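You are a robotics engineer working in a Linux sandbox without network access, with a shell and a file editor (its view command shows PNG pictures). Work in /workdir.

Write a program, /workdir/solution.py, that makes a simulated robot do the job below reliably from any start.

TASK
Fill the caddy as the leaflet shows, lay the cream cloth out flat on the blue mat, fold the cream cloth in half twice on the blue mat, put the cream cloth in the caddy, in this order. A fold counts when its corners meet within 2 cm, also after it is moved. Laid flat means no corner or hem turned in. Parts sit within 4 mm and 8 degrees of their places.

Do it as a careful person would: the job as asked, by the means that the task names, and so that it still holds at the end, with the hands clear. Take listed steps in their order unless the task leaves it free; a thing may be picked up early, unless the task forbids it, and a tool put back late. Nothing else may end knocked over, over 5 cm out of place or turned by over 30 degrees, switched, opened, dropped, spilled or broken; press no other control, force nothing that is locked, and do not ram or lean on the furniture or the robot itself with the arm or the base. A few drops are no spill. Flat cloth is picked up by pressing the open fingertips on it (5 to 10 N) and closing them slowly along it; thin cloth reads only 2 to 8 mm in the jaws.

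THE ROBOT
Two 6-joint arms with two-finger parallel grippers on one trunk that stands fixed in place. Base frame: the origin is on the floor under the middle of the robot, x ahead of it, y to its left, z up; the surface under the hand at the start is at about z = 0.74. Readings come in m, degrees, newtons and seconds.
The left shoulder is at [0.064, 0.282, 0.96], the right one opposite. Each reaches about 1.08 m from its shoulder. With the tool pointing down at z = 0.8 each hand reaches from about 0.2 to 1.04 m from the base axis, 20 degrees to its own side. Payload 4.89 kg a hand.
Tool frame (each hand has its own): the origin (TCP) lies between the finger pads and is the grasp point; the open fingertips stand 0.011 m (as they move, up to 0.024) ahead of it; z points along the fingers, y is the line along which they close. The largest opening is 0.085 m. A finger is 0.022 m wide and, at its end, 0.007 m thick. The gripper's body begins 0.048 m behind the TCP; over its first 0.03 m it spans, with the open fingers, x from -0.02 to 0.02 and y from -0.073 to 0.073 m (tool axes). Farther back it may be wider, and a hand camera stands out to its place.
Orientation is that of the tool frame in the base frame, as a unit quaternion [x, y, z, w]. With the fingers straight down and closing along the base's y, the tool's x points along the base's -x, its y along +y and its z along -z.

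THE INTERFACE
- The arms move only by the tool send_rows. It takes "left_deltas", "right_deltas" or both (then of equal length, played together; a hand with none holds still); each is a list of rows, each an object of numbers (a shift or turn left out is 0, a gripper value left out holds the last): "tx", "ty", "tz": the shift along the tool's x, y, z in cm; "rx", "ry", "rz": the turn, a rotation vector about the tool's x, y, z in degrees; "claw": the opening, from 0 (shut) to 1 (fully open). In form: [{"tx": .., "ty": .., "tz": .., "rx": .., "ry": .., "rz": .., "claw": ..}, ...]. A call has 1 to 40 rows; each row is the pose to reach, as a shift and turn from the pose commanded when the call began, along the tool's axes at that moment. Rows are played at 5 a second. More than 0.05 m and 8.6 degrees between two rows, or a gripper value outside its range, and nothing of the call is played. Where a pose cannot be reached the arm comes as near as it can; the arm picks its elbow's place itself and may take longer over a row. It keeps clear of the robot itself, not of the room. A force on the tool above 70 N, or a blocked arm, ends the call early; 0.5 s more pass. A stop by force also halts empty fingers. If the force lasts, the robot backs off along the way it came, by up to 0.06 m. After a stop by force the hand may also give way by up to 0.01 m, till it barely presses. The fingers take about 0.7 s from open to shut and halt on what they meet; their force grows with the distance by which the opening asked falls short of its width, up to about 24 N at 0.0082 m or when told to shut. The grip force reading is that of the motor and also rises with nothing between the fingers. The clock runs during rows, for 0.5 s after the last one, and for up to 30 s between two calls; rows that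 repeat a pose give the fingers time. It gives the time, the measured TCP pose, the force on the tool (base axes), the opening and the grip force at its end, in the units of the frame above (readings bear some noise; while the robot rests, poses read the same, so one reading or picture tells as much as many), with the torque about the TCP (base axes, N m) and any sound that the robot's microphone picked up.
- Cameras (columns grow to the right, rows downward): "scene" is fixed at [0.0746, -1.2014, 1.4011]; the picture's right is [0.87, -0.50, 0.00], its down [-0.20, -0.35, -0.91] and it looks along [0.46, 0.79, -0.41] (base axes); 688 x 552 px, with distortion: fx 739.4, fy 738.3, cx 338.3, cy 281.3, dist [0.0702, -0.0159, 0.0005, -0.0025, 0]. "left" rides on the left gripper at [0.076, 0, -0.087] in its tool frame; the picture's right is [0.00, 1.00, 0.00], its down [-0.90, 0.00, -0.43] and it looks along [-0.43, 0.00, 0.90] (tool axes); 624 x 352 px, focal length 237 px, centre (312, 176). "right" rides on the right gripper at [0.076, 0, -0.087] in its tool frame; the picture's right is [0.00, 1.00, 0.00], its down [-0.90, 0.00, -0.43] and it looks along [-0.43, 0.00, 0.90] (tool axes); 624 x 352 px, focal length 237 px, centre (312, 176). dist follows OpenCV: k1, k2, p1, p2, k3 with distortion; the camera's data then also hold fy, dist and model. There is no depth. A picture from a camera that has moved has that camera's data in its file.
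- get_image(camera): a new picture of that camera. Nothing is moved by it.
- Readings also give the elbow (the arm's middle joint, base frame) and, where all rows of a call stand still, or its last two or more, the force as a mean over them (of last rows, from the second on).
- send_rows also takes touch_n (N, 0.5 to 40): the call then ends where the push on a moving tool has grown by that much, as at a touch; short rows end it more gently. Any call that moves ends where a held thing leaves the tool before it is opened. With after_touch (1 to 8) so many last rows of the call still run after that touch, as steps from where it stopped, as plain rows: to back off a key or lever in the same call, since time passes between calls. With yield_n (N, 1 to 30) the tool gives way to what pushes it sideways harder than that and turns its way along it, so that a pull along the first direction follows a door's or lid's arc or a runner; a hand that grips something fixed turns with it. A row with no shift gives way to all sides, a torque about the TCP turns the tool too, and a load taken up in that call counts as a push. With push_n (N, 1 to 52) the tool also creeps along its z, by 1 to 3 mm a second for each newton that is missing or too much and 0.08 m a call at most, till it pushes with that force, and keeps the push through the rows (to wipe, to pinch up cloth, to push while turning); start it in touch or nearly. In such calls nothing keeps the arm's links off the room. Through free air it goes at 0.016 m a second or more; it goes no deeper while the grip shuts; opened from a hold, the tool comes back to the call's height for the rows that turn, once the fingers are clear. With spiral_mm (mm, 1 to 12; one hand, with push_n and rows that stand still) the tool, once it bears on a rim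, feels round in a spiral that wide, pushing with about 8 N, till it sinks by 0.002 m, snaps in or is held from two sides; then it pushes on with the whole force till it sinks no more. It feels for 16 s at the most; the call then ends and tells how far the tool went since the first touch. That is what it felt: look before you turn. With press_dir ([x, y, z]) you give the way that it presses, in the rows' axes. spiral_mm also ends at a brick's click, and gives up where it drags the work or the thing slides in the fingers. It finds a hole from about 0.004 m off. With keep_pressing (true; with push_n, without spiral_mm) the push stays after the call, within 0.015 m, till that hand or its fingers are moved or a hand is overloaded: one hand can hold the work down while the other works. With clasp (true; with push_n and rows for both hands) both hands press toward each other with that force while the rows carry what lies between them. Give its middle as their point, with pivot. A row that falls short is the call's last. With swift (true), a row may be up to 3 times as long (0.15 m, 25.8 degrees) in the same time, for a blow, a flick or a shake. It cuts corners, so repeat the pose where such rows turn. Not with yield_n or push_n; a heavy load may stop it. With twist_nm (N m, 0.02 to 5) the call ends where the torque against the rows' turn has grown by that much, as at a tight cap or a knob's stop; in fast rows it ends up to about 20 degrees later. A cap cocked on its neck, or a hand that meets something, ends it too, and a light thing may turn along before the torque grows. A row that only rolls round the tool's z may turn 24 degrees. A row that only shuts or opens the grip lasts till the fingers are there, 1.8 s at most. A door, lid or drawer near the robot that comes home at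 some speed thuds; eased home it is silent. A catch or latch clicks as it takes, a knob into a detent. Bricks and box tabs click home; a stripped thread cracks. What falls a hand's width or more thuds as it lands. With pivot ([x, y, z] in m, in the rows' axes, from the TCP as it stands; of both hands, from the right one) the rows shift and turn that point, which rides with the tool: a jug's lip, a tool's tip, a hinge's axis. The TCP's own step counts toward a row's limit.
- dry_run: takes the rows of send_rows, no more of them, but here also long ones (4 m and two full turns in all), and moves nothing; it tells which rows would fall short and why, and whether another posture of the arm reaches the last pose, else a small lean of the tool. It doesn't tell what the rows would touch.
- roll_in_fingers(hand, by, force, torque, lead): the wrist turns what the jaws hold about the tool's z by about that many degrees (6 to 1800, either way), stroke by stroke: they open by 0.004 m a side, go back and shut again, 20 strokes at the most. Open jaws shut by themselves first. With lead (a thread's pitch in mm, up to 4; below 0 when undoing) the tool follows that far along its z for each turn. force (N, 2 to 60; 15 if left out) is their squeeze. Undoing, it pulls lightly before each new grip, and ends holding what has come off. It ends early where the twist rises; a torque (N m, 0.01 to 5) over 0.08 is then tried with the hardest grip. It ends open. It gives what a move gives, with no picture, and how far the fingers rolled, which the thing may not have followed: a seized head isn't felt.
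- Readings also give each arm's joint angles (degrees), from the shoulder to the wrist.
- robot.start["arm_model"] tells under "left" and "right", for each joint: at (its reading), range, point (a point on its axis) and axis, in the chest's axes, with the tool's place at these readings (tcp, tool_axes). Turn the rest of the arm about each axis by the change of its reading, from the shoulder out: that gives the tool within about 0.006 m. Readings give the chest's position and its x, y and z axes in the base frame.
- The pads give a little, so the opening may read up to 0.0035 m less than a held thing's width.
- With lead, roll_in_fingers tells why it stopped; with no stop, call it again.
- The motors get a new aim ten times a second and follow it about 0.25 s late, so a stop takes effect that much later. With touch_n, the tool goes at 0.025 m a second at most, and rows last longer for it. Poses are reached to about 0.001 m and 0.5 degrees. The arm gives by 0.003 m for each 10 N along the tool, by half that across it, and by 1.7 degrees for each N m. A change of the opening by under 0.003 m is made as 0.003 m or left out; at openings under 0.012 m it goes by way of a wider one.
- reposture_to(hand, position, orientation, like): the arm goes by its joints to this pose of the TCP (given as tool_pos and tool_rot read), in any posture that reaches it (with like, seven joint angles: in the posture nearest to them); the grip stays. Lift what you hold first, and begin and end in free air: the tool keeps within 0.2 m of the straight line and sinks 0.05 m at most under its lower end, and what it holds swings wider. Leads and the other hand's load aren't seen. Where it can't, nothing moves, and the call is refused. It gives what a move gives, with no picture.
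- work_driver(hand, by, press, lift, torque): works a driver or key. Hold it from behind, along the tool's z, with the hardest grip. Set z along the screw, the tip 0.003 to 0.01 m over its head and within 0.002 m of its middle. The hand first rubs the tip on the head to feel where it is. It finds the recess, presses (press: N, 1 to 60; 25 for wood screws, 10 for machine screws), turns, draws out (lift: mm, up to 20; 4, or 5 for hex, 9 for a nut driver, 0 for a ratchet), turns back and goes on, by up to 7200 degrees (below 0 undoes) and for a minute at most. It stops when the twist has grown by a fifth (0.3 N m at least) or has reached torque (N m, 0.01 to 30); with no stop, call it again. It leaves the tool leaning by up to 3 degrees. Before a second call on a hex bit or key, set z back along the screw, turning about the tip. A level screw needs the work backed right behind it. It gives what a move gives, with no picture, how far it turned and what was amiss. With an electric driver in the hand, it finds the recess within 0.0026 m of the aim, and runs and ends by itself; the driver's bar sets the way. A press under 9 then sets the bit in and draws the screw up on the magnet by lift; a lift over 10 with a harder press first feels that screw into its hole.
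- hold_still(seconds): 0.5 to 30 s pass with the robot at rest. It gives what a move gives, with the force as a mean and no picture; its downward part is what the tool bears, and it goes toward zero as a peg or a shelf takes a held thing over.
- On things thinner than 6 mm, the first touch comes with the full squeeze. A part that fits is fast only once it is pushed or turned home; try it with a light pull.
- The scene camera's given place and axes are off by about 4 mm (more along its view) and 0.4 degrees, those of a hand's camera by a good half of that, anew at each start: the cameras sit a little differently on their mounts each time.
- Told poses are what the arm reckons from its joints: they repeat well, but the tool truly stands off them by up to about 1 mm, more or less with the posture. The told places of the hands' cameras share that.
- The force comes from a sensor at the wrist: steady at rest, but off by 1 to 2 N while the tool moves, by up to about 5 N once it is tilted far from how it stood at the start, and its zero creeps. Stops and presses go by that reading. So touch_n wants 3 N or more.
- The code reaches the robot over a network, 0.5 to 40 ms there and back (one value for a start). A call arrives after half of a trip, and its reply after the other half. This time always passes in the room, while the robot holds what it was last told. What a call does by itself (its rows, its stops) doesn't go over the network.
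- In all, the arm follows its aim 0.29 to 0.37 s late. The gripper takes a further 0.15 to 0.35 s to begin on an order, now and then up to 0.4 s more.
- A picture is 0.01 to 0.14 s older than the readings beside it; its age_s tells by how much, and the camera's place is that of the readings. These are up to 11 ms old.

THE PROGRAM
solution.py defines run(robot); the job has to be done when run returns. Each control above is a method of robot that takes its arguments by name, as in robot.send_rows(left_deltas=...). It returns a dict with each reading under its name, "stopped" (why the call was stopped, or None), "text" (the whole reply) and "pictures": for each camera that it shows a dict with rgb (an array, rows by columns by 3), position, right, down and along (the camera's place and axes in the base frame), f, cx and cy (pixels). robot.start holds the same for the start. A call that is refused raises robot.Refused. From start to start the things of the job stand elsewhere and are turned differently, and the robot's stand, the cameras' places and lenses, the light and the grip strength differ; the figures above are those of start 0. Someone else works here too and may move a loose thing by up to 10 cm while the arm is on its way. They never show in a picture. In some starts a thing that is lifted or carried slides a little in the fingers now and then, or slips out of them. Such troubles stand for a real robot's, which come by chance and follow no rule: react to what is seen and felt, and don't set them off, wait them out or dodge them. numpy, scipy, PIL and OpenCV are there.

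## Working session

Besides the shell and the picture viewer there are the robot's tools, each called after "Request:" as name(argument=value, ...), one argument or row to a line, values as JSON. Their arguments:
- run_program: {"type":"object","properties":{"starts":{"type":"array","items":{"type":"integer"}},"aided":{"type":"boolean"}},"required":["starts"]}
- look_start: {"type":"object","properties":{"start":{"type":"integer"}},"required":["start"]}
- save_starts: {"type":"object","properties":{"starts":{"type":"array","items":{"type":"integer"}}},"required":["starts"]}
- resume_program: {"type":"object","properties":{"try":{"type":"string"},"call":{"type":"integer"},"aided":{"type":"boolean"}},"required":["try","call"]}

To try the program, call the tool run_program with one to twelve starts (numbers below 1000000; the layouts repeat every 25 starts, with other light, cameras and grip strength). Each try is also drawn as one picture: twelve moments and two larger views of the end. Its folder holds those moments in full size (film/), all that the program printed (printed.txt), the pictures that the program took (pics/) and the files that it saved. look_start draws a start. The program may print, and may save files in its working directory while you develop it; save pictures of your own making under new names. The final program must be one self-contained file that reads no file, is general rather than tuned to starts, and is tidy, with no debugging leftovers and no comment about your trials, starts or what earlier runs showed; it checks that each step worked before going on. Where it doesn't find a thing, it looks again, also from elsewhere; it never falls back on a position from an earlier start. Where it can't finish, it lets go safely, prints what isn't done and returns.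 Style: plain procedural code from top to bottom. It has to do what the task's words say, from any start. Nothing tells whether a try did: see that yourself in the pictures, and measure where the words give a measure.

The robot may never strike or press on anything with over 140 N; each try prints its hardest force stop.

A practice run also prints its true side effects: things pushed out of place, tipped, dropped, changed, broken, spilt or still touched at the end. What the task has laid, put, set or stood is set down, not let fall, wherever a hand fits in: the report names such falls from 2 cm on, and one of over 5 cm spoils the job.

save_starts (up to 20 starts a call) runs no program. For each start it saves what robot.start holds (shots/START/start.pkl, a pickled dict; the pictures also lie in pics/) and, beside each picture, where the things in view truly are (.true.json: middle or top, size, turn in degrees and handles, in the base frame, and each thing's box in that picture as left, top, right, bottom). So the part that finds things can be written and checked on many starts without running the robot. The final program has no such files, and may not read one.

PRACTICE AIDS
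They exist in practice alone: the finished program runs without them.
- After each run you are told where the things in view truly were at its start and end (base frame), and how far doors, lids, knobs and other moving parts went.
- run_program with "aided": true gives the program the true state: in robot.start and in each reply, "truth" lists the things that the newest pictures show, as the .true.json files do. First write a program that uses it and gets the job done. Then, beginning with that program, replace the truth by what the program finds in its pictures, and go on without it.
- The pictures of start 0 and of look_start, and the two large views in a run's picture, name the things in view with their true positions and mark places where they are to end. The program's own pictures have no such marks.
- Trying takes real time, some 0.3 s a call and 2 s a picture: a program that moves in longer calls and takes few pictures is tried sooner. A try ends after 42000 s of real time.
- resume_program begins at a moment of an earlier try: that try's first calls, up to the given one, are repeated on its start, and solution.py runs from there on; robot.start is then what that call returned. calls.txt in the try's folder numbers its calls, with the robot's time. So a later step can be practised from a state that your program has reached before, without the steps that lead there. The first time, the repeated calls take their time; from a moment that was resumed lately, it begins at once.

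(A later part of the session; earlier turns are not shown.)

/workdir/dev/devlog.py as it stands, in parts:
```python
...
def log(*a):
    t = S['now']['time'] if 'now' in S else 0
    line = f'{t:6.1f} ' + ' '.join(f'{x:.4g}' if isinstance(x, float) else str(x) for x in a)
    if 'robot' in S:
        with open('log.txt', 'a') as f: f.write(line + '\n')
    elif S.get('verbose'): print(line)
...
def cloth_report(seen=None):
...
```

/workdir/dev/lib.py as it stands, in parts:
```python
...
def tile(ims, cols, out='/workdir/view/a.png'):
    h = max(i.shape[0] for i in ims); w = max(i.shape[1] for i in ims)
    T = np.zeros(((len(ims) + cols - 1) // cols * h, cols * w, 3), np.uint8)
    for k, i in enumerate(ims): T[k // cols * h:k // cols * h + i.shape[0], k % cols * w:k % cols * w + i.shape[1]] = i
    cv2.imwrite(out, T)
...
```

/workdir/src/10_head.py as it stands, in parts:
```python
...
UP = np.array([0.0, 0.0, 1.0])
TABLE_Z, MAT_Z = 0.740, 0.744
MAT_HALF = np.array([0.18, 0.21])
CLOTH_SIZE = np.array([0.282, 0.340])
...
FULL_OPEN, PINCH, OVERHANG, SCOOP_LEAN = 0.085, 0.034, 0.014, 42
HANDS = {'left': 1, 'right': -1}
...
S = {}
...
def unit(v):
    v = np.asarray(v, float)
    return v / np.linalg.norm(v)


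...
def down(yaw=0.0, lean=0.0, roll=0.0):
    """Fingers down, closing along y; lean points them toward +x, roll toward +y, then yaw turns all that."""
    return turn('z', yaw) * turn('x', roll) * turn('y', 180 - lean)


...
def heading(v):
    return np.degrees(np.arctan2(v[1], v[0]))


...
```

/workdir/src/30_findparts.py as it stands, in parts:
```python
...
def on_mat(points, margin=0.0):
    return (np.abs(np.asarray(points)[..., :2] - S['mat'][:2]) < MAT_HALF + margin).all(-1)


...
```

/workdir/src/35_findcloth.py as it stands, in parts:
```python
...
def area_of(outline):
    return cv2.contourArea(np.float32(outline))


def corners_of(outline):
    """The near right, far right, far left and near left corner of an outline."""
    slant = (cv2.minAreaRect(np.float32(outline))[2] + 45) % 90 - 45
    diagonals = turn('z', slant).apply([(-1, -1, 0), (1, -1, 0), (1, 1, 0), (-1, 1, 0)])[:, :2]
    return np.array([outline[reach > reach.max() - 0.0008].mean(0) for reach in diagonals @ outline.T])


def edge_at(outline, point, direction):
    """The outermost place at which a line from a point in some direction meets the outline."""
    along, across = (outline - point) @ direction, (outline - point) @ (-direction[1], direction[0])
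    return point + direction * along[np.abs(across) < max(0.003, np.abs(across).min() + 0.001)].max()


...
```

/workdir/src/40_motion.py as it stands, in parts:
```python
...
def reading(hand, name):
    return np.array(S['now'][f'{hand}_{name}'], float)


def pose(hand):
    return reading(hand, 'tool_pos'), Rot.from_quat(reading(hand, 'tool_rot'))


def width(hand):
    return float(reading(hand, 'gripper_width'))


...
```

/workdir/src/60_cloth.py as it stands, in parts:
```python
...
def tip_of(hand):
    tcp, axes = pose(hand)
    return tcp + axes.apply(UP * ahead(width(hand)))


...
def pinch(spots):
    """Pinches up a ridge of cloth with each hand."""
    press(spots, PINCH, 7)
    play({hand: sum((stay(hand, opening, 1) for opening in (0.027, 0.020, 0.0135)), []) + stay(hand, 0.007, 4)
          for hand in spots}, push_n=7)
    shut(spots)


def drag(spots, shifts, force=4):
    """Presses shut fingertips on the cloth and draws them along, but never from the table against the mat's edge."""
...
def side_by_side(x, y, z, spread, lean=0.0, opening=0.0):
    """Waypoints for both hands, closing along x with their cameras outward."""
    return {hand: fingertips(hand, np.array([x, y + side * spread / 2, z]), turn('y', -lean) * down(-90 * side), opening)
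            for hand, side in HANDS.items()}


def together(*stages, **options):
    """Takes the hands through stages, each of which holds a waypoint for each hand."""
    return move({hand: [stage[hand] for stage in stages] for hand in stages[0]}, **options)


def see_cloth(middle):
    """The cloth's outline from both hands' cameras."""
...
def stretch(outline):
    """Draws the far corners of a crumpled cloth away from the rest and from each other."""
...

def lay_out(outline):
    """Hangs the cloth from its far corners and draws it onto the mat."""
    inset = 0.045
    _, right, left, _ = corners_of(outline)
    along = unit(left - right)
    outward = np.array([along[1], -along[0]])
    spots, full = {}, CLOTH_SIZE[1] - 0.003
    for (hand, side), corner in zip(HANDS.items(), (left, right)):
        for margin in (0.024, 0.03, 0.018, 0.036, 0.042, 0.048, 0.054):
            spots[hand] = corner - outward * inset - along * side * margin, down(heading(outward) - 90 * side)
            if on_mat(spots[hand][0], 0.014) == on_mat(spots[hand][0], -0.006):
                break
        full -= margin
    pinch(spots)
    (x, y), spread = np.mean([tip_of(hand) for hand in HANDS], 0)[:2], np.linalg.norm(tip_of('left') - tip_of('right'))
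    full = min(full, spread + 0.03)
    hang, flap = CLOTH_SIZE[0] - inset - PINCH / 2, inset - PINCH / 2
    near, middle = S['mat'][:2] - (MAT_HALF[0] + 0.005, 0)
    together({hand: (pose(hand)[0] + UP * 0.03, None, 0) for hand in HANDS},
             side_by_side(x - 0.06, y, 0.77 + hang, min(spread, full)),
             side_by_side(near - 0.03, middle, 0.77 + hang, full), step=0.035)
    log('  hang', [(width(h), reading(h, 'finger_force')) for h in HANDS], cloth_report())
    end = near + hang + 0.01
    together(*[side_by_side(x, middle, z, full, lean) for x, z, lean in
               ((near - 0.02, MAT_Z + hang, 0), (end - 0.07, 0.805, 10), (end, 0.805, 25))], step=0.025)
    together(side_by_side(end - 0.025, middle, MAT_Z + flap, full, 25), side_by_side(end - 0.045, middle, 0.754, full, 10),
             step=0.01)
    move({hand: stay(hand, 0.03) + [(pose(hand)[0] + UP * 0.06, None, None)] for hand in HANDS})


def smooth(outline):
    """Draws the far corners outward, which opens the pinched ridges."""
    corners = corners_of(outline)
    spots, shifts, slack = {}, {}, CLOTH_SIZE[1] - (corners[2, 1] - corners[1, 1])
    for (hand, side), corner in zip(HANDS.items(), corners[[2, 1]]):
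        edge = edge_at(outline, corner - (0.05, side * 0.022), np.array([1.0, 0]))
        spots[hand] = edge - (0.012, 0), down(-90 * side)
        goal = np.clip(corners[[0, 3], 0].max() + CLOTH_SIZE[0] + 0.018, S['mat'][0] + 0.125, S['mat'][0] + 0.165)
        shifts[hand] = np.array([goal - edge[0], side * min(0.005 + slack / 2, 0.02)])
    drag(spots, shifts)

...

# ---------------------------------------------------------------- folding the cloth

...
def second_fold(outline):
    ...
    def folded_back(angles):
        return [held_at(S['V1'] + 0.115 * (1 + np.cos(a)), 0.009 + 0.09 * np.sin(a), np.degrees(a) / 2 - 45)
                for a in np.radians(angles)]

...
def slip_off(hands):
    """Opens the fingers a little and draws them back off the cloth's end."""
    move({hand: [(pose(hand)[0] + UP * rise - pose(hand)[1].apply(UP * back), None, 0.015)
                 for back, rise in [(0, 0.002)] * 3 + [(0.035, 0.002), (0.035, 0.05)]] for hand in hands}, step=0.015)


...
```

View /workdir/view/a.png

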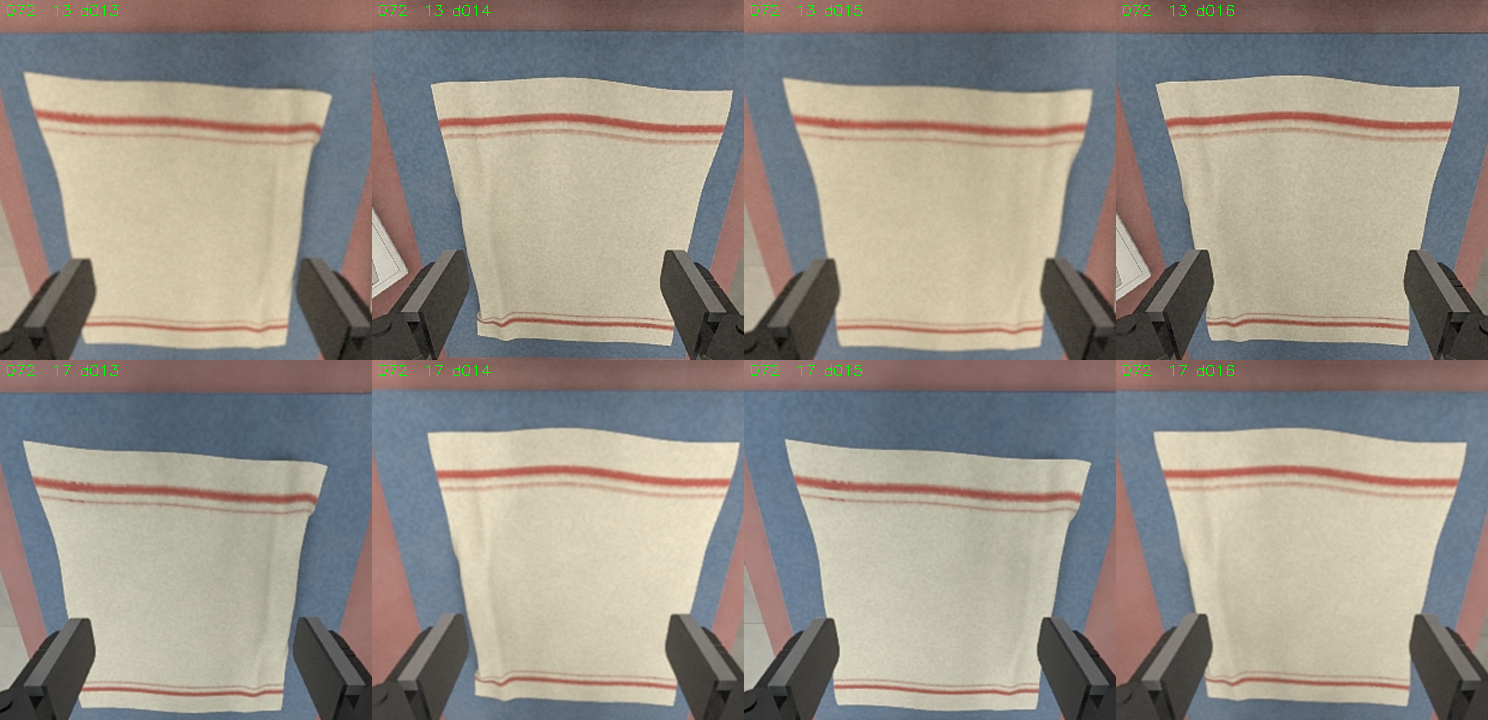

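```bash
cd /workdir
python3 - <<'E'
s=open('/workdir/src/60_cloth.py').read()
a=s.index('def lay_out(outline):'); b=s.index('# ---------------------------------------------------------------- folding the cloth')
new='''def lay_out(outline):
    """Hangs the cloth from its far corners and draws it onto the mat. Slanted fingers keep its hem from tucking under."""
    inset = 0.04
    _, right, left, _ = corners_of(outline)
    along = unit(left - right)
    outward = np.array([along[1], -along[0]])
    spots, full = {}, CLOTH_SIZE[1] - 0.003
    for (hand, side), corner in zip(HANDS.items(), (left, right)):
        for margin in (0.024, 0.03, 0.018, 0.036, 0.042, 0.048, 0.054):
            spots[hand] = corner - outward * inset - along * side * margin, down(heading(outward) - 90 * side)
            if on_mat(spots[hand][0], 0.014) == on_mat(spots[hand][0], -0.006):
                break
        full -= margin
    pinch(spots)
    (x, y), spread = np.mean([tip_of(hand) for hand in HANDS], 0)[:2], np.linalg.norm(tip_of('left') - tip_of('right'))
    full, hang = min(full, spread + 0.03), CLOTH_SIZE[0] - inset - PINCH / 2
    near, middle = S['mat'][:2] - (MAT_HALF[0] + 0.017, 0)
    together({hand: (pose(hand)[0] + UP * 0.03, None, 0) for hand in HANDS},
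             side_by_side(x - 0.06, y, 0.77 + hang, min(spread, full)),
             side_by_side(near - 0.03, middle, 0.77 + hang, full), step=0.035)
    log('  hang', [(width(h), reading(h, 'finger_force')) for h in HANDS], cloth_report())
    end = near + hang + 0.02
    together(*[side_by_side(x, middle, z, full, lean) for x, z, lean in
               ((near - 0.02, MAT_Z + hang, 0), (end - 0.08, 0.805, 22), (end, 0.779, 45))], step=0.025)
    together(side_by_side(end - 0.003, middle, 0.756, full, 45), step=0.006)
    slip_off(HANDS)


def smooth(outline, margin):
    """Draws the far hem outward at some distance from its corners, which opens the pinched ridge."""
    corners = corners_of(outline)
    spots, shifts, slack = {}, {}, CLOTH_SIZE[1] - (corners[2, 1] - corners[1, 1])
    goal = np.clip(corners[[0, 3], 0].max() + CLOTH_SIZE[0] + 0.015, S['mat'][0] + 0.125, S['mat'][0] + 0.16) + margin / 12
    for (hand, side), corner in zip(HANDS.items(), corners[[2, 1]]):
        edge = edge_at(outline, corner - (0.05, side * margin), np.array([1.0, 0]))
        spots[hand] = edge - (0.012, 0), down(-90 * side)
        shifts[hand] = np.array([goal - edge[0], side * np.clip(0.002 + slack / 2, 0, 0.02)])
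    drag(spots, shifts)


def is_flat(outline):
    corners = corners_of(outline)
    sides = np.linalg.norm(corners - np.roll(corners, 1, 0), axis=1)
    log('  sides', sides * 1000, area_of(outline) / CLOTH_SIZE.prod())
    return ((np.abs(sides - np.tile(CLOTH_SIZE[::-1], 2)) < 0.009).all() and on_mat(corners).all()
            and area_of(outline) > 0.94 * CLOTH_SIZE.prod())


def lay_flat(outline):
    if area_of(outline) < 0.65 * CLOTH_SIZE.prod():
        stretch(outline)
        outline = see_cloth(outline.mean(0) + (0.05, 0.04))
    lay_out(outline)
    outline = see_cloth(S['mat'])
    for margin in (0.022, 0.09, 0.022, 0.09):
        smooth(outline, margin)
        outline = see_cloth(S['mat'])
        if margin > 0.05 and is_flat(outline):
            break
    return outline


'''
s=s[:a]+new+s[b:]
s=s.replace("S['V1'] + 0.115","0.029 + 0.115")
open('/workdir/src/60_cloth.py','w').write(s)
E
cat src/30_findparts.py; sed -n 110,250p src/20_vision.py
```

```text
# ---------------------------------------------------------------- finding the parts

RINGS = {part.name: [np.vstack([circle((0, 0, z / 1000), r / 1000) for z, r in piece]) for piece in part.pieces]
         for part in PARTS}


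def on_mat(points, margin=0.0):
    return (np.abs(np.asarray(points)[..., :2] - S['mat'][:2]) < MAT_HALF + margin).all(-1)


def floor_at(xy):
    """The height of whatever a thing at this place would rest on."""
    place, rot = S['caddy']
    if (np.abs(rot.inv().apply(at(xy, place[2]) - place)[:2]) < CADDY_HALF).all():
        return place[2] + FLOOR_Z
    return MAT_Z if on_mat(xy) else TABLE_Z


def part_hulls(pic, part, place, rot):
    """The outline of each piece: its points on the part and their pixel places."""
    hulls = []
    for ring in RINGS[part.name]:
        uv = project(pic, place + rot.apply(ring)).astype(np.float32)
        order = cv2.convexHull(uv, returnPoints=False)[:, 0]
        hulls.append((ring[order], uv[order]))
    return hulls


def part_outline(part):
    def outline(pic, place, rot):
        hulls = part_hulls(pic, part, place, rot)
        from_above = rot.inv().apply(pic['position'] - place)[2] > part.height
        segments = []
        for points, uv in hulls:
            others = [] if from_above and uv is hulls[-1][1] else [other for _, other in hulls if other is not uv]
            for k in range(len(uv)):
                count = int(min(np.linalg.norm(uv[k] - uv[k - 1]) / 3, 60)) + 1
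                run, pixels = (np.linspace(line[k - 1], line[k], count + 1) for line in (points, uv))
                segments += [segment for segment, (u, v) in zip(segments_of(run), segments_of(pixels).mean(1))
                             if all(cv2.pointPolygonTest(other, (float(u), float(v)), True) < -0.5 for other in others)]
        return np.array(segments)
    return outline


def part_evidence(pic, part):
    """Above 0 where a pixel has the part's colours, below 0 where it shows the table, mat or cloth."""
    maps = dict(pic['maps'])
    rows, columns = pic['clear'].shape
    floor = back_project(pic, grid(np.arange(rows), np.arange(columns))[..., ::-1], MAT_Z)
    beside_mat = ~on_mat(floor, 0.005)
    maps['blue'], maps['mat'] = maps['blue'] + maps['mat'] * beside_mat, maps['mat'] * ~beside_mat
    place, rot = S['caddy']
    maps['white'] = maps['white'] * (np.abs((floor - place) @ rot.as_matrix())[..., :2] > CADDY_HALF + 0.02).any(-1)
    weights = dict(table=-1, mat=-1, cloth=-0.6, white=-0.5)
    weights.update(zip(part.colours, (1, 0.8)))
    return np.pad(sum(weight * maps[name] for name, weight in weights.items()) * pic['clear'], 200)


def best_shift(pic, part, evidence, place, rot, reach):
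    """The shift in pixels at which the part's shape covers the most evidence, that amount, and the shape's area."""
    hulls = [uv for _, uv in part_hulls(pic, part, place, rot)]
    low, high = np.floor(np.vstack(hulls).min(0)).astype(int), np.ceil(np.vstack(hulls).max(0)).astype(int) + 1
    if (low - reach < -200).any() or (high + reach + 200 > evidence.shape[::-1]).any():
        return np.zeros(2), 0.0, 1.0
    shape = np.zeros((high - low)[::-1], np.float32)
    for uv in hulls:
        cv2.fillConvexPoly(shape, np.int32((uv - low) * 16), 1, shift=4)
    (left, top), (right, bottom) = low + 200 - reach, high + 200 + reach
    _, score, _, spot = cv2.minMaxLoc(cv2.matchTemplate(evidence[top:bottom, left:right], shape, cv2.TM_CCORR))
    return np.array(spot) - reach, score, shape.sum()


def resting(part, middle, rot):
    """The place of the part's foot when it rests, turned by rot, with its middle over a point."""
    lowest = min(rot.apply(ring)[:, 2].min() for ring in RINGS[part.name])
    return at(middle[:2] - rot.apply(UP * part.height / 2)[:2], floor_at(middle) - lowest)


def middle_of(part, place, rot):
    return place + rot.apply(UP * part.height / 2)


def find_part(pic, part, near=None, span=0.15, fallen=False):
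    """The place of the part's foot and its rotation, or None. With fallen, it may also lie or stand on its head."""
    evidence = part_evidence(pic, part)
    own = cv2.morphologyEx(np.uint8(pic['maps'][part.colours[0]] * pic['clear'] > 0.5), cv2.MORPH_OPEN, np.ones((3, 3)))
    _, _, stats, centres = cv2.connectedComponentsWithStats(own)
    spots = [back_project(pic, centres[k], TABLE_Z + part.height / 3)
             for k in 1 + np.argsort(-stats[1:, 4]) if stats[k, 4] > 20]
    spots = [p for p in spots if (np.linalg.norm((p - near)[:2]) < span if near is not None else on_table(p))]
    rots = [Rot.identity()]
    if fallen:
        rots += [turn('x', 180)] + [turn('z', yaw) * turn('y', 90) for yaw in range(0, 360, 15)]
    best = None
    for spot in spots[:3]:
        for rot in rots:
            middle = spot
            for reach in (30, 8, 3):
                place = resting(part, middle, rot)
                shift, score, area = best_shift(pic, part, evidence, place, rot, reach)
                middle = middle_of(part, place, rot)
                middle = back_project(pic, project(pic, middle) + shift, middle[2])
            score *= 1.0 if rot is rots[0] else 0.93
            if score / area > 0.3 and from_leaflet(middle[None]) > 0 and (best is None or score > best[0]):
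                best = score, resting(part, middle, rot), rot
    if best is None:
        return None
    _, place, rot = best
    place, rot, _, share = fit_edges([pic], part_outline(part), place, rot, (0.003, 0.003, 0.0003, 0.3, 0.3, 8),
                                     pivot=middle_of(part, place, rot), reach=3)
    log('   fit', part.name, best[0], share, rot.apply(UP))  # DEV
    return (place, rot) if share > 0.3 else None


def on_table(p):
    return -0.24 < p[0] - S['mat'][0] < 0.47 and -0.8 < p[1] - S['mat'][1] < 0.72


def find_held(pic, part, tool, place, rot):
    """Where a held part really is, given the tool's pose and where the part should be; None if it isn't seen.

    Between the pads it can have slid along the tool's x and z, and tipped about its y."""
    tcp, axes = tool
    pic = dict(pic, clear=np.ones_like(pic['clear']))
    in_shade = project(pic, tcp + axes.apply((-0.5 * part.radius, 0, -0.028)))[1]
    pic['clear'][int(in_shade if part.height - part.grip > 0.028 else -28):] = 0
    outline = part_outline(part)
    kept = fit_edges([pic], outline, place, rot, (0.0005, 0.0005, 0.0002, 0.3, 0.2, 0), pivot=tcp, frame=axes, reach=2)
    segments = outline(pic, *kept[:2])
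    foot = kept[0] + segments[segments[..., 2].max(1) < 0.004] @ kept[1].as_matrix().T
    log('   foot', edge_scores(pic, foot, np.zeros((1, 3)))[0] if len(foot) else 0, kept[3])
    if kept[3] > 0.2 and (len(foot) < 5 or edge_scores(pic, foot, np.zeros((1, 3)))[0] > 0.3):
        return kept[:2]
    segments = place + outline(pic, place, rot) @ rot.as_matrix().T
    shifts = grid(np.arange(-0.008, 0.0081, 0.001), [0], np.arange(-0.006, 0.03, 0.001)).reshape(-1, 3)
    best = (-np.inf,)
    for tip in np.arange(-24, 25, 1.5):
        twist = Rot.from_rotvec(axes.apply((0, tip, 0)), degrees=True)
        scores = edge_scores(pic, tcp + (segments - tcp) @ twist.as_matrix().T, axes.apply(shifts))
        scores -= 0.06 * np.tanh(np.abs(shifts) @ (200, 0, 60) + abs(tip) / 10)
        k = np.argmax(scores)
        if scores[k] > best[0]:
            best = scores[k], tcp + twist.apply(place - tcp) + axes.apply(shifts[k]), twist * rot
    place, rot, _, share = fit_edges([pic], outline, *best[1:], (0.001, 0.0005, 0.001, 0.7, 1, 0),
                                     pivot=tcp, frame=axes, reach=3)
    log('   SLID in hand', best[0], share)
    return (place, rot) if share > 0.3 else None


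def without(pic, part, place, rot):
    """The picture with a part's shape counted as hidden."""
    clear = pic['clear'].copy()
    for _, uv in part_hulls(pic, part, place, rot):
        cv2.fillConvexPoly(clear, np.int32(uv), 0)
        cv2.polylines(clear, [np.int32(uv)], True, 0, 7)
    return dict(pic, clear=clear)


def seat_of(part):
    place, rot = S['caddy']
    return place + rot.apply(part.seat)


def is_seated(pic, part):
    shift, score, area = best_shift(pic, part, part_evidence(pic, part), seat_of(part), Rot.identity(), 0)
    log('seated?', part.name, score / area)
    return score / area > 0.15
        for pic in pics:
            view = remounted(pic, mount)
            segments = outline(view, p, r)
            ends = project(view, p + segments @ r.as_matrix().T)
            along = ends[:, 1] - ends[:, 0]
            normals = along[:, ::-1] * (1, -1) / np.maximum(np.linalg.norm(along, axis=1, keepdims=True), 1e-6)
            offsets, sure = edge_offsets(view, ends.mean(1), normals, width)
            shown = sample(view['clear'], ends.mean(1)[None])[0] > 0.99
            found.append((pic, segments.mean(1)[shown], (ends.mean(1) + normals * offsets[:, None])[shown],
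                          normals[shown]))
            trusts.append(sure[shown])
        trust = np.concatenate(trusts)
        if trust.sum() < 10:
            return place, rot, np.zeros(6), 0.0
        for _ in range(3):
            weights = np.sqrt(trust / (1 + (misses(x) / (0.25 * width)) ** 2))
            x = least_squares(lambda y: np.r_[misses(y) * weights, y], x, method='lm', max_nfev=40).x
    return *moved(x), float(np.mean((np.abs(misses(x)) < 1) & (trust > 0.2)))


# ---------------------------------------------------------------- finding the mat, the leaflet and the caddy

def segments_of(points):
    return np.stack([points[:-1], points[1:]], 1)


def circle(middle, radius, count=48):
    angles = np.linspace(0, 2 * np.pi, count + 1)
    return np.asarray(middle) + radius * np.stack([np.cos(angles), np.sin(angles), 0 * angles], 1)


def rectangle_sides(half, z, inset):
    """The four sides as (outward normal, points along it)."""
    sides = []
    for k in (0, 1):
        for sign in (-1, 1):
            normal, along = np.eye(3)[k] * sign, np.eye(3)[1 - k]
            run = np.linspace(inset - half[1 - k], half[1 - k] - inset, 40)
            sides.append((normal, normal * half[k] + along * run[:, None] + UP * z))
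    return sides


def best_match(pic, evidence, points, wanted, places, yaws):
    """The place and yaw at which the evidence (-1 to 1) under the points best agrees with what is wanted."""
    evidence = cv2.GaussianBlur(evidence * pic['clear'], (0, 0), 1.0)
    scores = np.array([sample(evidence, project(pic, places[:, None] + turn('z', yaw).apply(points))) @ wanted
                       for yaw in yaws]) / np.abs(wanted).sum()
    k, i = np.unravel_index(np.argmax(scores), scores.shape)
    return places[i], turn('z', yaws[k]), scores[k, i]


def border_points(half, z, gap):
    sides = rectangle_sides(half, z, 0.015)
    inner, outer = (np.vstack([run[::4] + normal * shift for normal, run in sides]) for shift in (-gap, gap))
    return np.vstack([inner, outer]), np.r_[np.ones(len(inner)), -np.ones(len(outer))]


def mat_outline(pic, place, rot):
    return np.vstack([segments_of(run) for _, run in rectangle_sides(MAT_HALF, 0, 0.01)])


def find_mat(pic):
    """The middle of the mat's top, or None."""
    places = grid(np.arange(0.45, 0.95, 0.004), np.arange(-0.35, 0.3, 0.004), [MAT_Z]).reshape(-1, 3)
    place, rot, score = best_match(pic, 2 * pic['maps']['mat'] - 1, *border_points(MAT_HALF, 0, 0.005), places, [0])
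    place, _, _, share = fit_edges([pic], mat_outline, place, rot, (0.005, 0.005, 0, 0, 0, 0))
    return place if score > 0.4 and share > 0.4 else None


def table_edge(pic, place, rot):
    return segments_of(np.outer(np.linspace(-0.12, 0.12, 60), (0, 1, 0)))


def find_edge(pic):
    """The x of the table's near edge, or None."""
    run = np.outer(np.linspace(-0.12, 0.12, 20), (0, 1, 0))
    places = at(S['mat'], TABLE_Z) - np.outer(np.arange(0.185, 0.3, 0.002), (1, 0, 0)) - (0, 0.06, 0)
    place, rot, score = best_match(pic, 2 * pic['maps']['table'] - 1, np.vstack([run + (0.006, 0, 0), run - (0.006, 0, 0)]),
                                   np.repeat([1, -1], len(run)), places, [0])
    place, _, _, share = fit_edges([pic], table_edge, place, rot, (0.01, 0, 0, 0, 0, 0), reach=8)
    return place[0] if score > 0.4 and share > 0.5 else None


def find_leaflet(pic):
    """The middle of the leaflet's lower edge and its rotation, or None."""
    up_the_face = LEAFLET_SLOPE * np.linspace(0.01, 0.15, 8)[:, None]
    lower, sides = np.outer(np.linspace(-0.2, 0.2, 21), (0, 1, 0)), []
    for sign in (-1, 1):
        sides.append([up_the_face + (0, sign * (LEAFLET_HALF + gap), 0) for gap in (-0.006, 0.01)])
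    inner = np.vstack([lower + LEAFLET_SLOPE * 0.006] + [side[0] for side in sides])
    outer = np.vstack([lower - (0.008, 0, 0)] + [side[1] for side in sides])
    places = at(S['mat'], TABLE_Z) + grid(np.arange(0.16, 0.36, 0.004), np.arange(-0.35, 0.25, 0.006), [0]).reshape(-1, 3)
    evidence = 1 - 2 * (pic['maps']['table'] + pic['maps']['mat'])
    place, rot, score = best_match(pic, evidence, np.vstack([inner, outer]),
                                   np.r_[np.ones(len(inner)), -np.ones(len(outer))], places, np.arange(-30, 31, 2))
    return (place, rot) if score > 0.4 else None


def from_leaflet(points):
    """How far the nearest of the points is from the leaflet and its stand; below 0 inside."""
    place, rot = S['leaflet']
    x, y, z = rot.inv().apply(points - place).T
    return np.max([z * LEAFLET_SLOPE[0] - x * LEAFLET_SLOPE[2], np.abs(y) - LEAFLET_HALF, z - 0.265], 0).min()


def caddy_outline(pic, place, rot):
    """The rims of the empty holes, the bare peg, and the walls' edges that stand out against the table."""
    eye = rot.inv().apply(pic['position'] - place)
    lines = [circle(middle, radius) for middle, radius in HOLES[S['filled']:]]
    if S['filled'] <= len(HOLES):
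        lines.append(circle(PEG + UP * PEG_Z, 0.011))
        toward = (eye - PEG) * (1, 1, 0)
        if np.linalg.norm(toward) > 0.04:
            spread = np.degrees(np.arccos(PEG_RADIUS / np.linalg.norm(toward)))
            lines += [PEG + turn('z', angle).apply(unit(toward)) * PEG_RADIUS + np.outer(np.linspace(0.025, 0.057, 13), UP)
                      for angle in (-spread, spread)]
    lines += [run - UP * RIM_Z * (normal @ (eye - run[0]) > 0)
              for normal, run in rectangle_sides(CADDY_HALF + 0.0002, RIM_Z, 0.015)]
    return np.vstack([segments_of(line) for line in lines])


def find_caddy(pic, near, span, yaws):
    """The caddy's place and rotation within span of a point, or None."""
    points, wanted = border_points(CADDY_HALF, RIM_Z, 0.006)
    evidence = 1 - 2 * (pic['maps']['table'] + pic['maps']['mat'])
    place, rot = at(near, TABLE_Z), turn('z', np.mean(yaws))
    for step, reach, turns in ((0.006, span, yaws), (0.002, 0.008, None)):
        steps = np.arange(-reach, reach + 1e-6, step)
        turns = heading(rot.apply((1, 0, 0))) + np.arange(-3, 4) if turns is None else turns
        place, rot, score = best_match(pic, evidence, points, wanted, place + grid(steps, steps, [0]).reshape(-1, 3),
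                                       turns)
    place, rot, _, share = fit_edges([pic], caddy_outline, place, rot, (0.005, 0.005, 0, 0, 0, 2), reach=7)
    return (place, rot) if score > 0.2 and share > 0.55 else None
```

```bash
cd /workdir; wc -l src/*.py dev/*.py | tail -80
```

```text
   302 dev/60_cloth_v2.py
   346 dev/60_cloth_v3.py
   357 dev/60_cloth_v4.py
   357 dev/60_cloth_v5.py
   348 dev/60_cloth_v5_planF.py
   352 dev/base.py
    15 dev/build.py
    14 dev/c1.py
    54 dev/c2.py
    33 dev/colstat.py
    10 dev/crop.py
    66 dev/devlog.py
    17 dev/e1.py
    55 dev/e10.py
    44 dev/e11.py
    14 dev/e12.py
    24 dev/e13.py
    46 dev/e14.py
    27 dev/e15.py
    27 dev/e16.py
    20 dev/e17.py
    57 dev/e18.py
    53 dev/e19.py
    29 dev/e2.py
    98 dev/e20.py
    20 dev/e21.py
    32 dev/e3.py
    25 dev/e4.py
    18 dev/e5.py
    29 dev/e6.py
    29 dev/e7.py
    38 dev/e8.py
    72 dev/e9.py
    30 dev/lib.py
    42 dev/p1.py
    60 dev/p2.py
    79 dev/p3.py
    62 dev/p4.py
    57 dev/p5.py
    40 dev/p6.py
    94 dev/p7.py
   106 dev/p8.py
     7 dev/pic.py
    32 dev/r1.py
    13 dev/sheet.py
    25 dev/t1.py
    18 dev/t10.py
    10 dev/t11.py
    12 dev/t12.py
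    12 dev/t13.py
    13 dev/t14.py
    12 dev/t15.py
    10 dev/t16.py
    12 dev/t17.py
    16 dev/t18.py
     7 dev/t19.py
    39 dev/t2.py
    13 dev/t20.py
    15 dev/t21.py
     7 dev/t22.py
    10 dev/t23.py
    11 dev/t24.py
     8 dev/t25.py
     9 dev/t26.py
    24 dev/t3.py
     9 dev/t4.py
    20 dev/t40.py
     9 dev/t41.py
    11 dev/t5.py
     6 dev/t6.py
     9 dev/t7.py
     9 dev/t8.py
    38 dev/t9.py
     1 dev/v.py
     4 dev/vs.py
    58 dev/z1.py
    25 dev/z2.py
    86 dev/z3.py
    25 dev/z4.py
  5986 total
```

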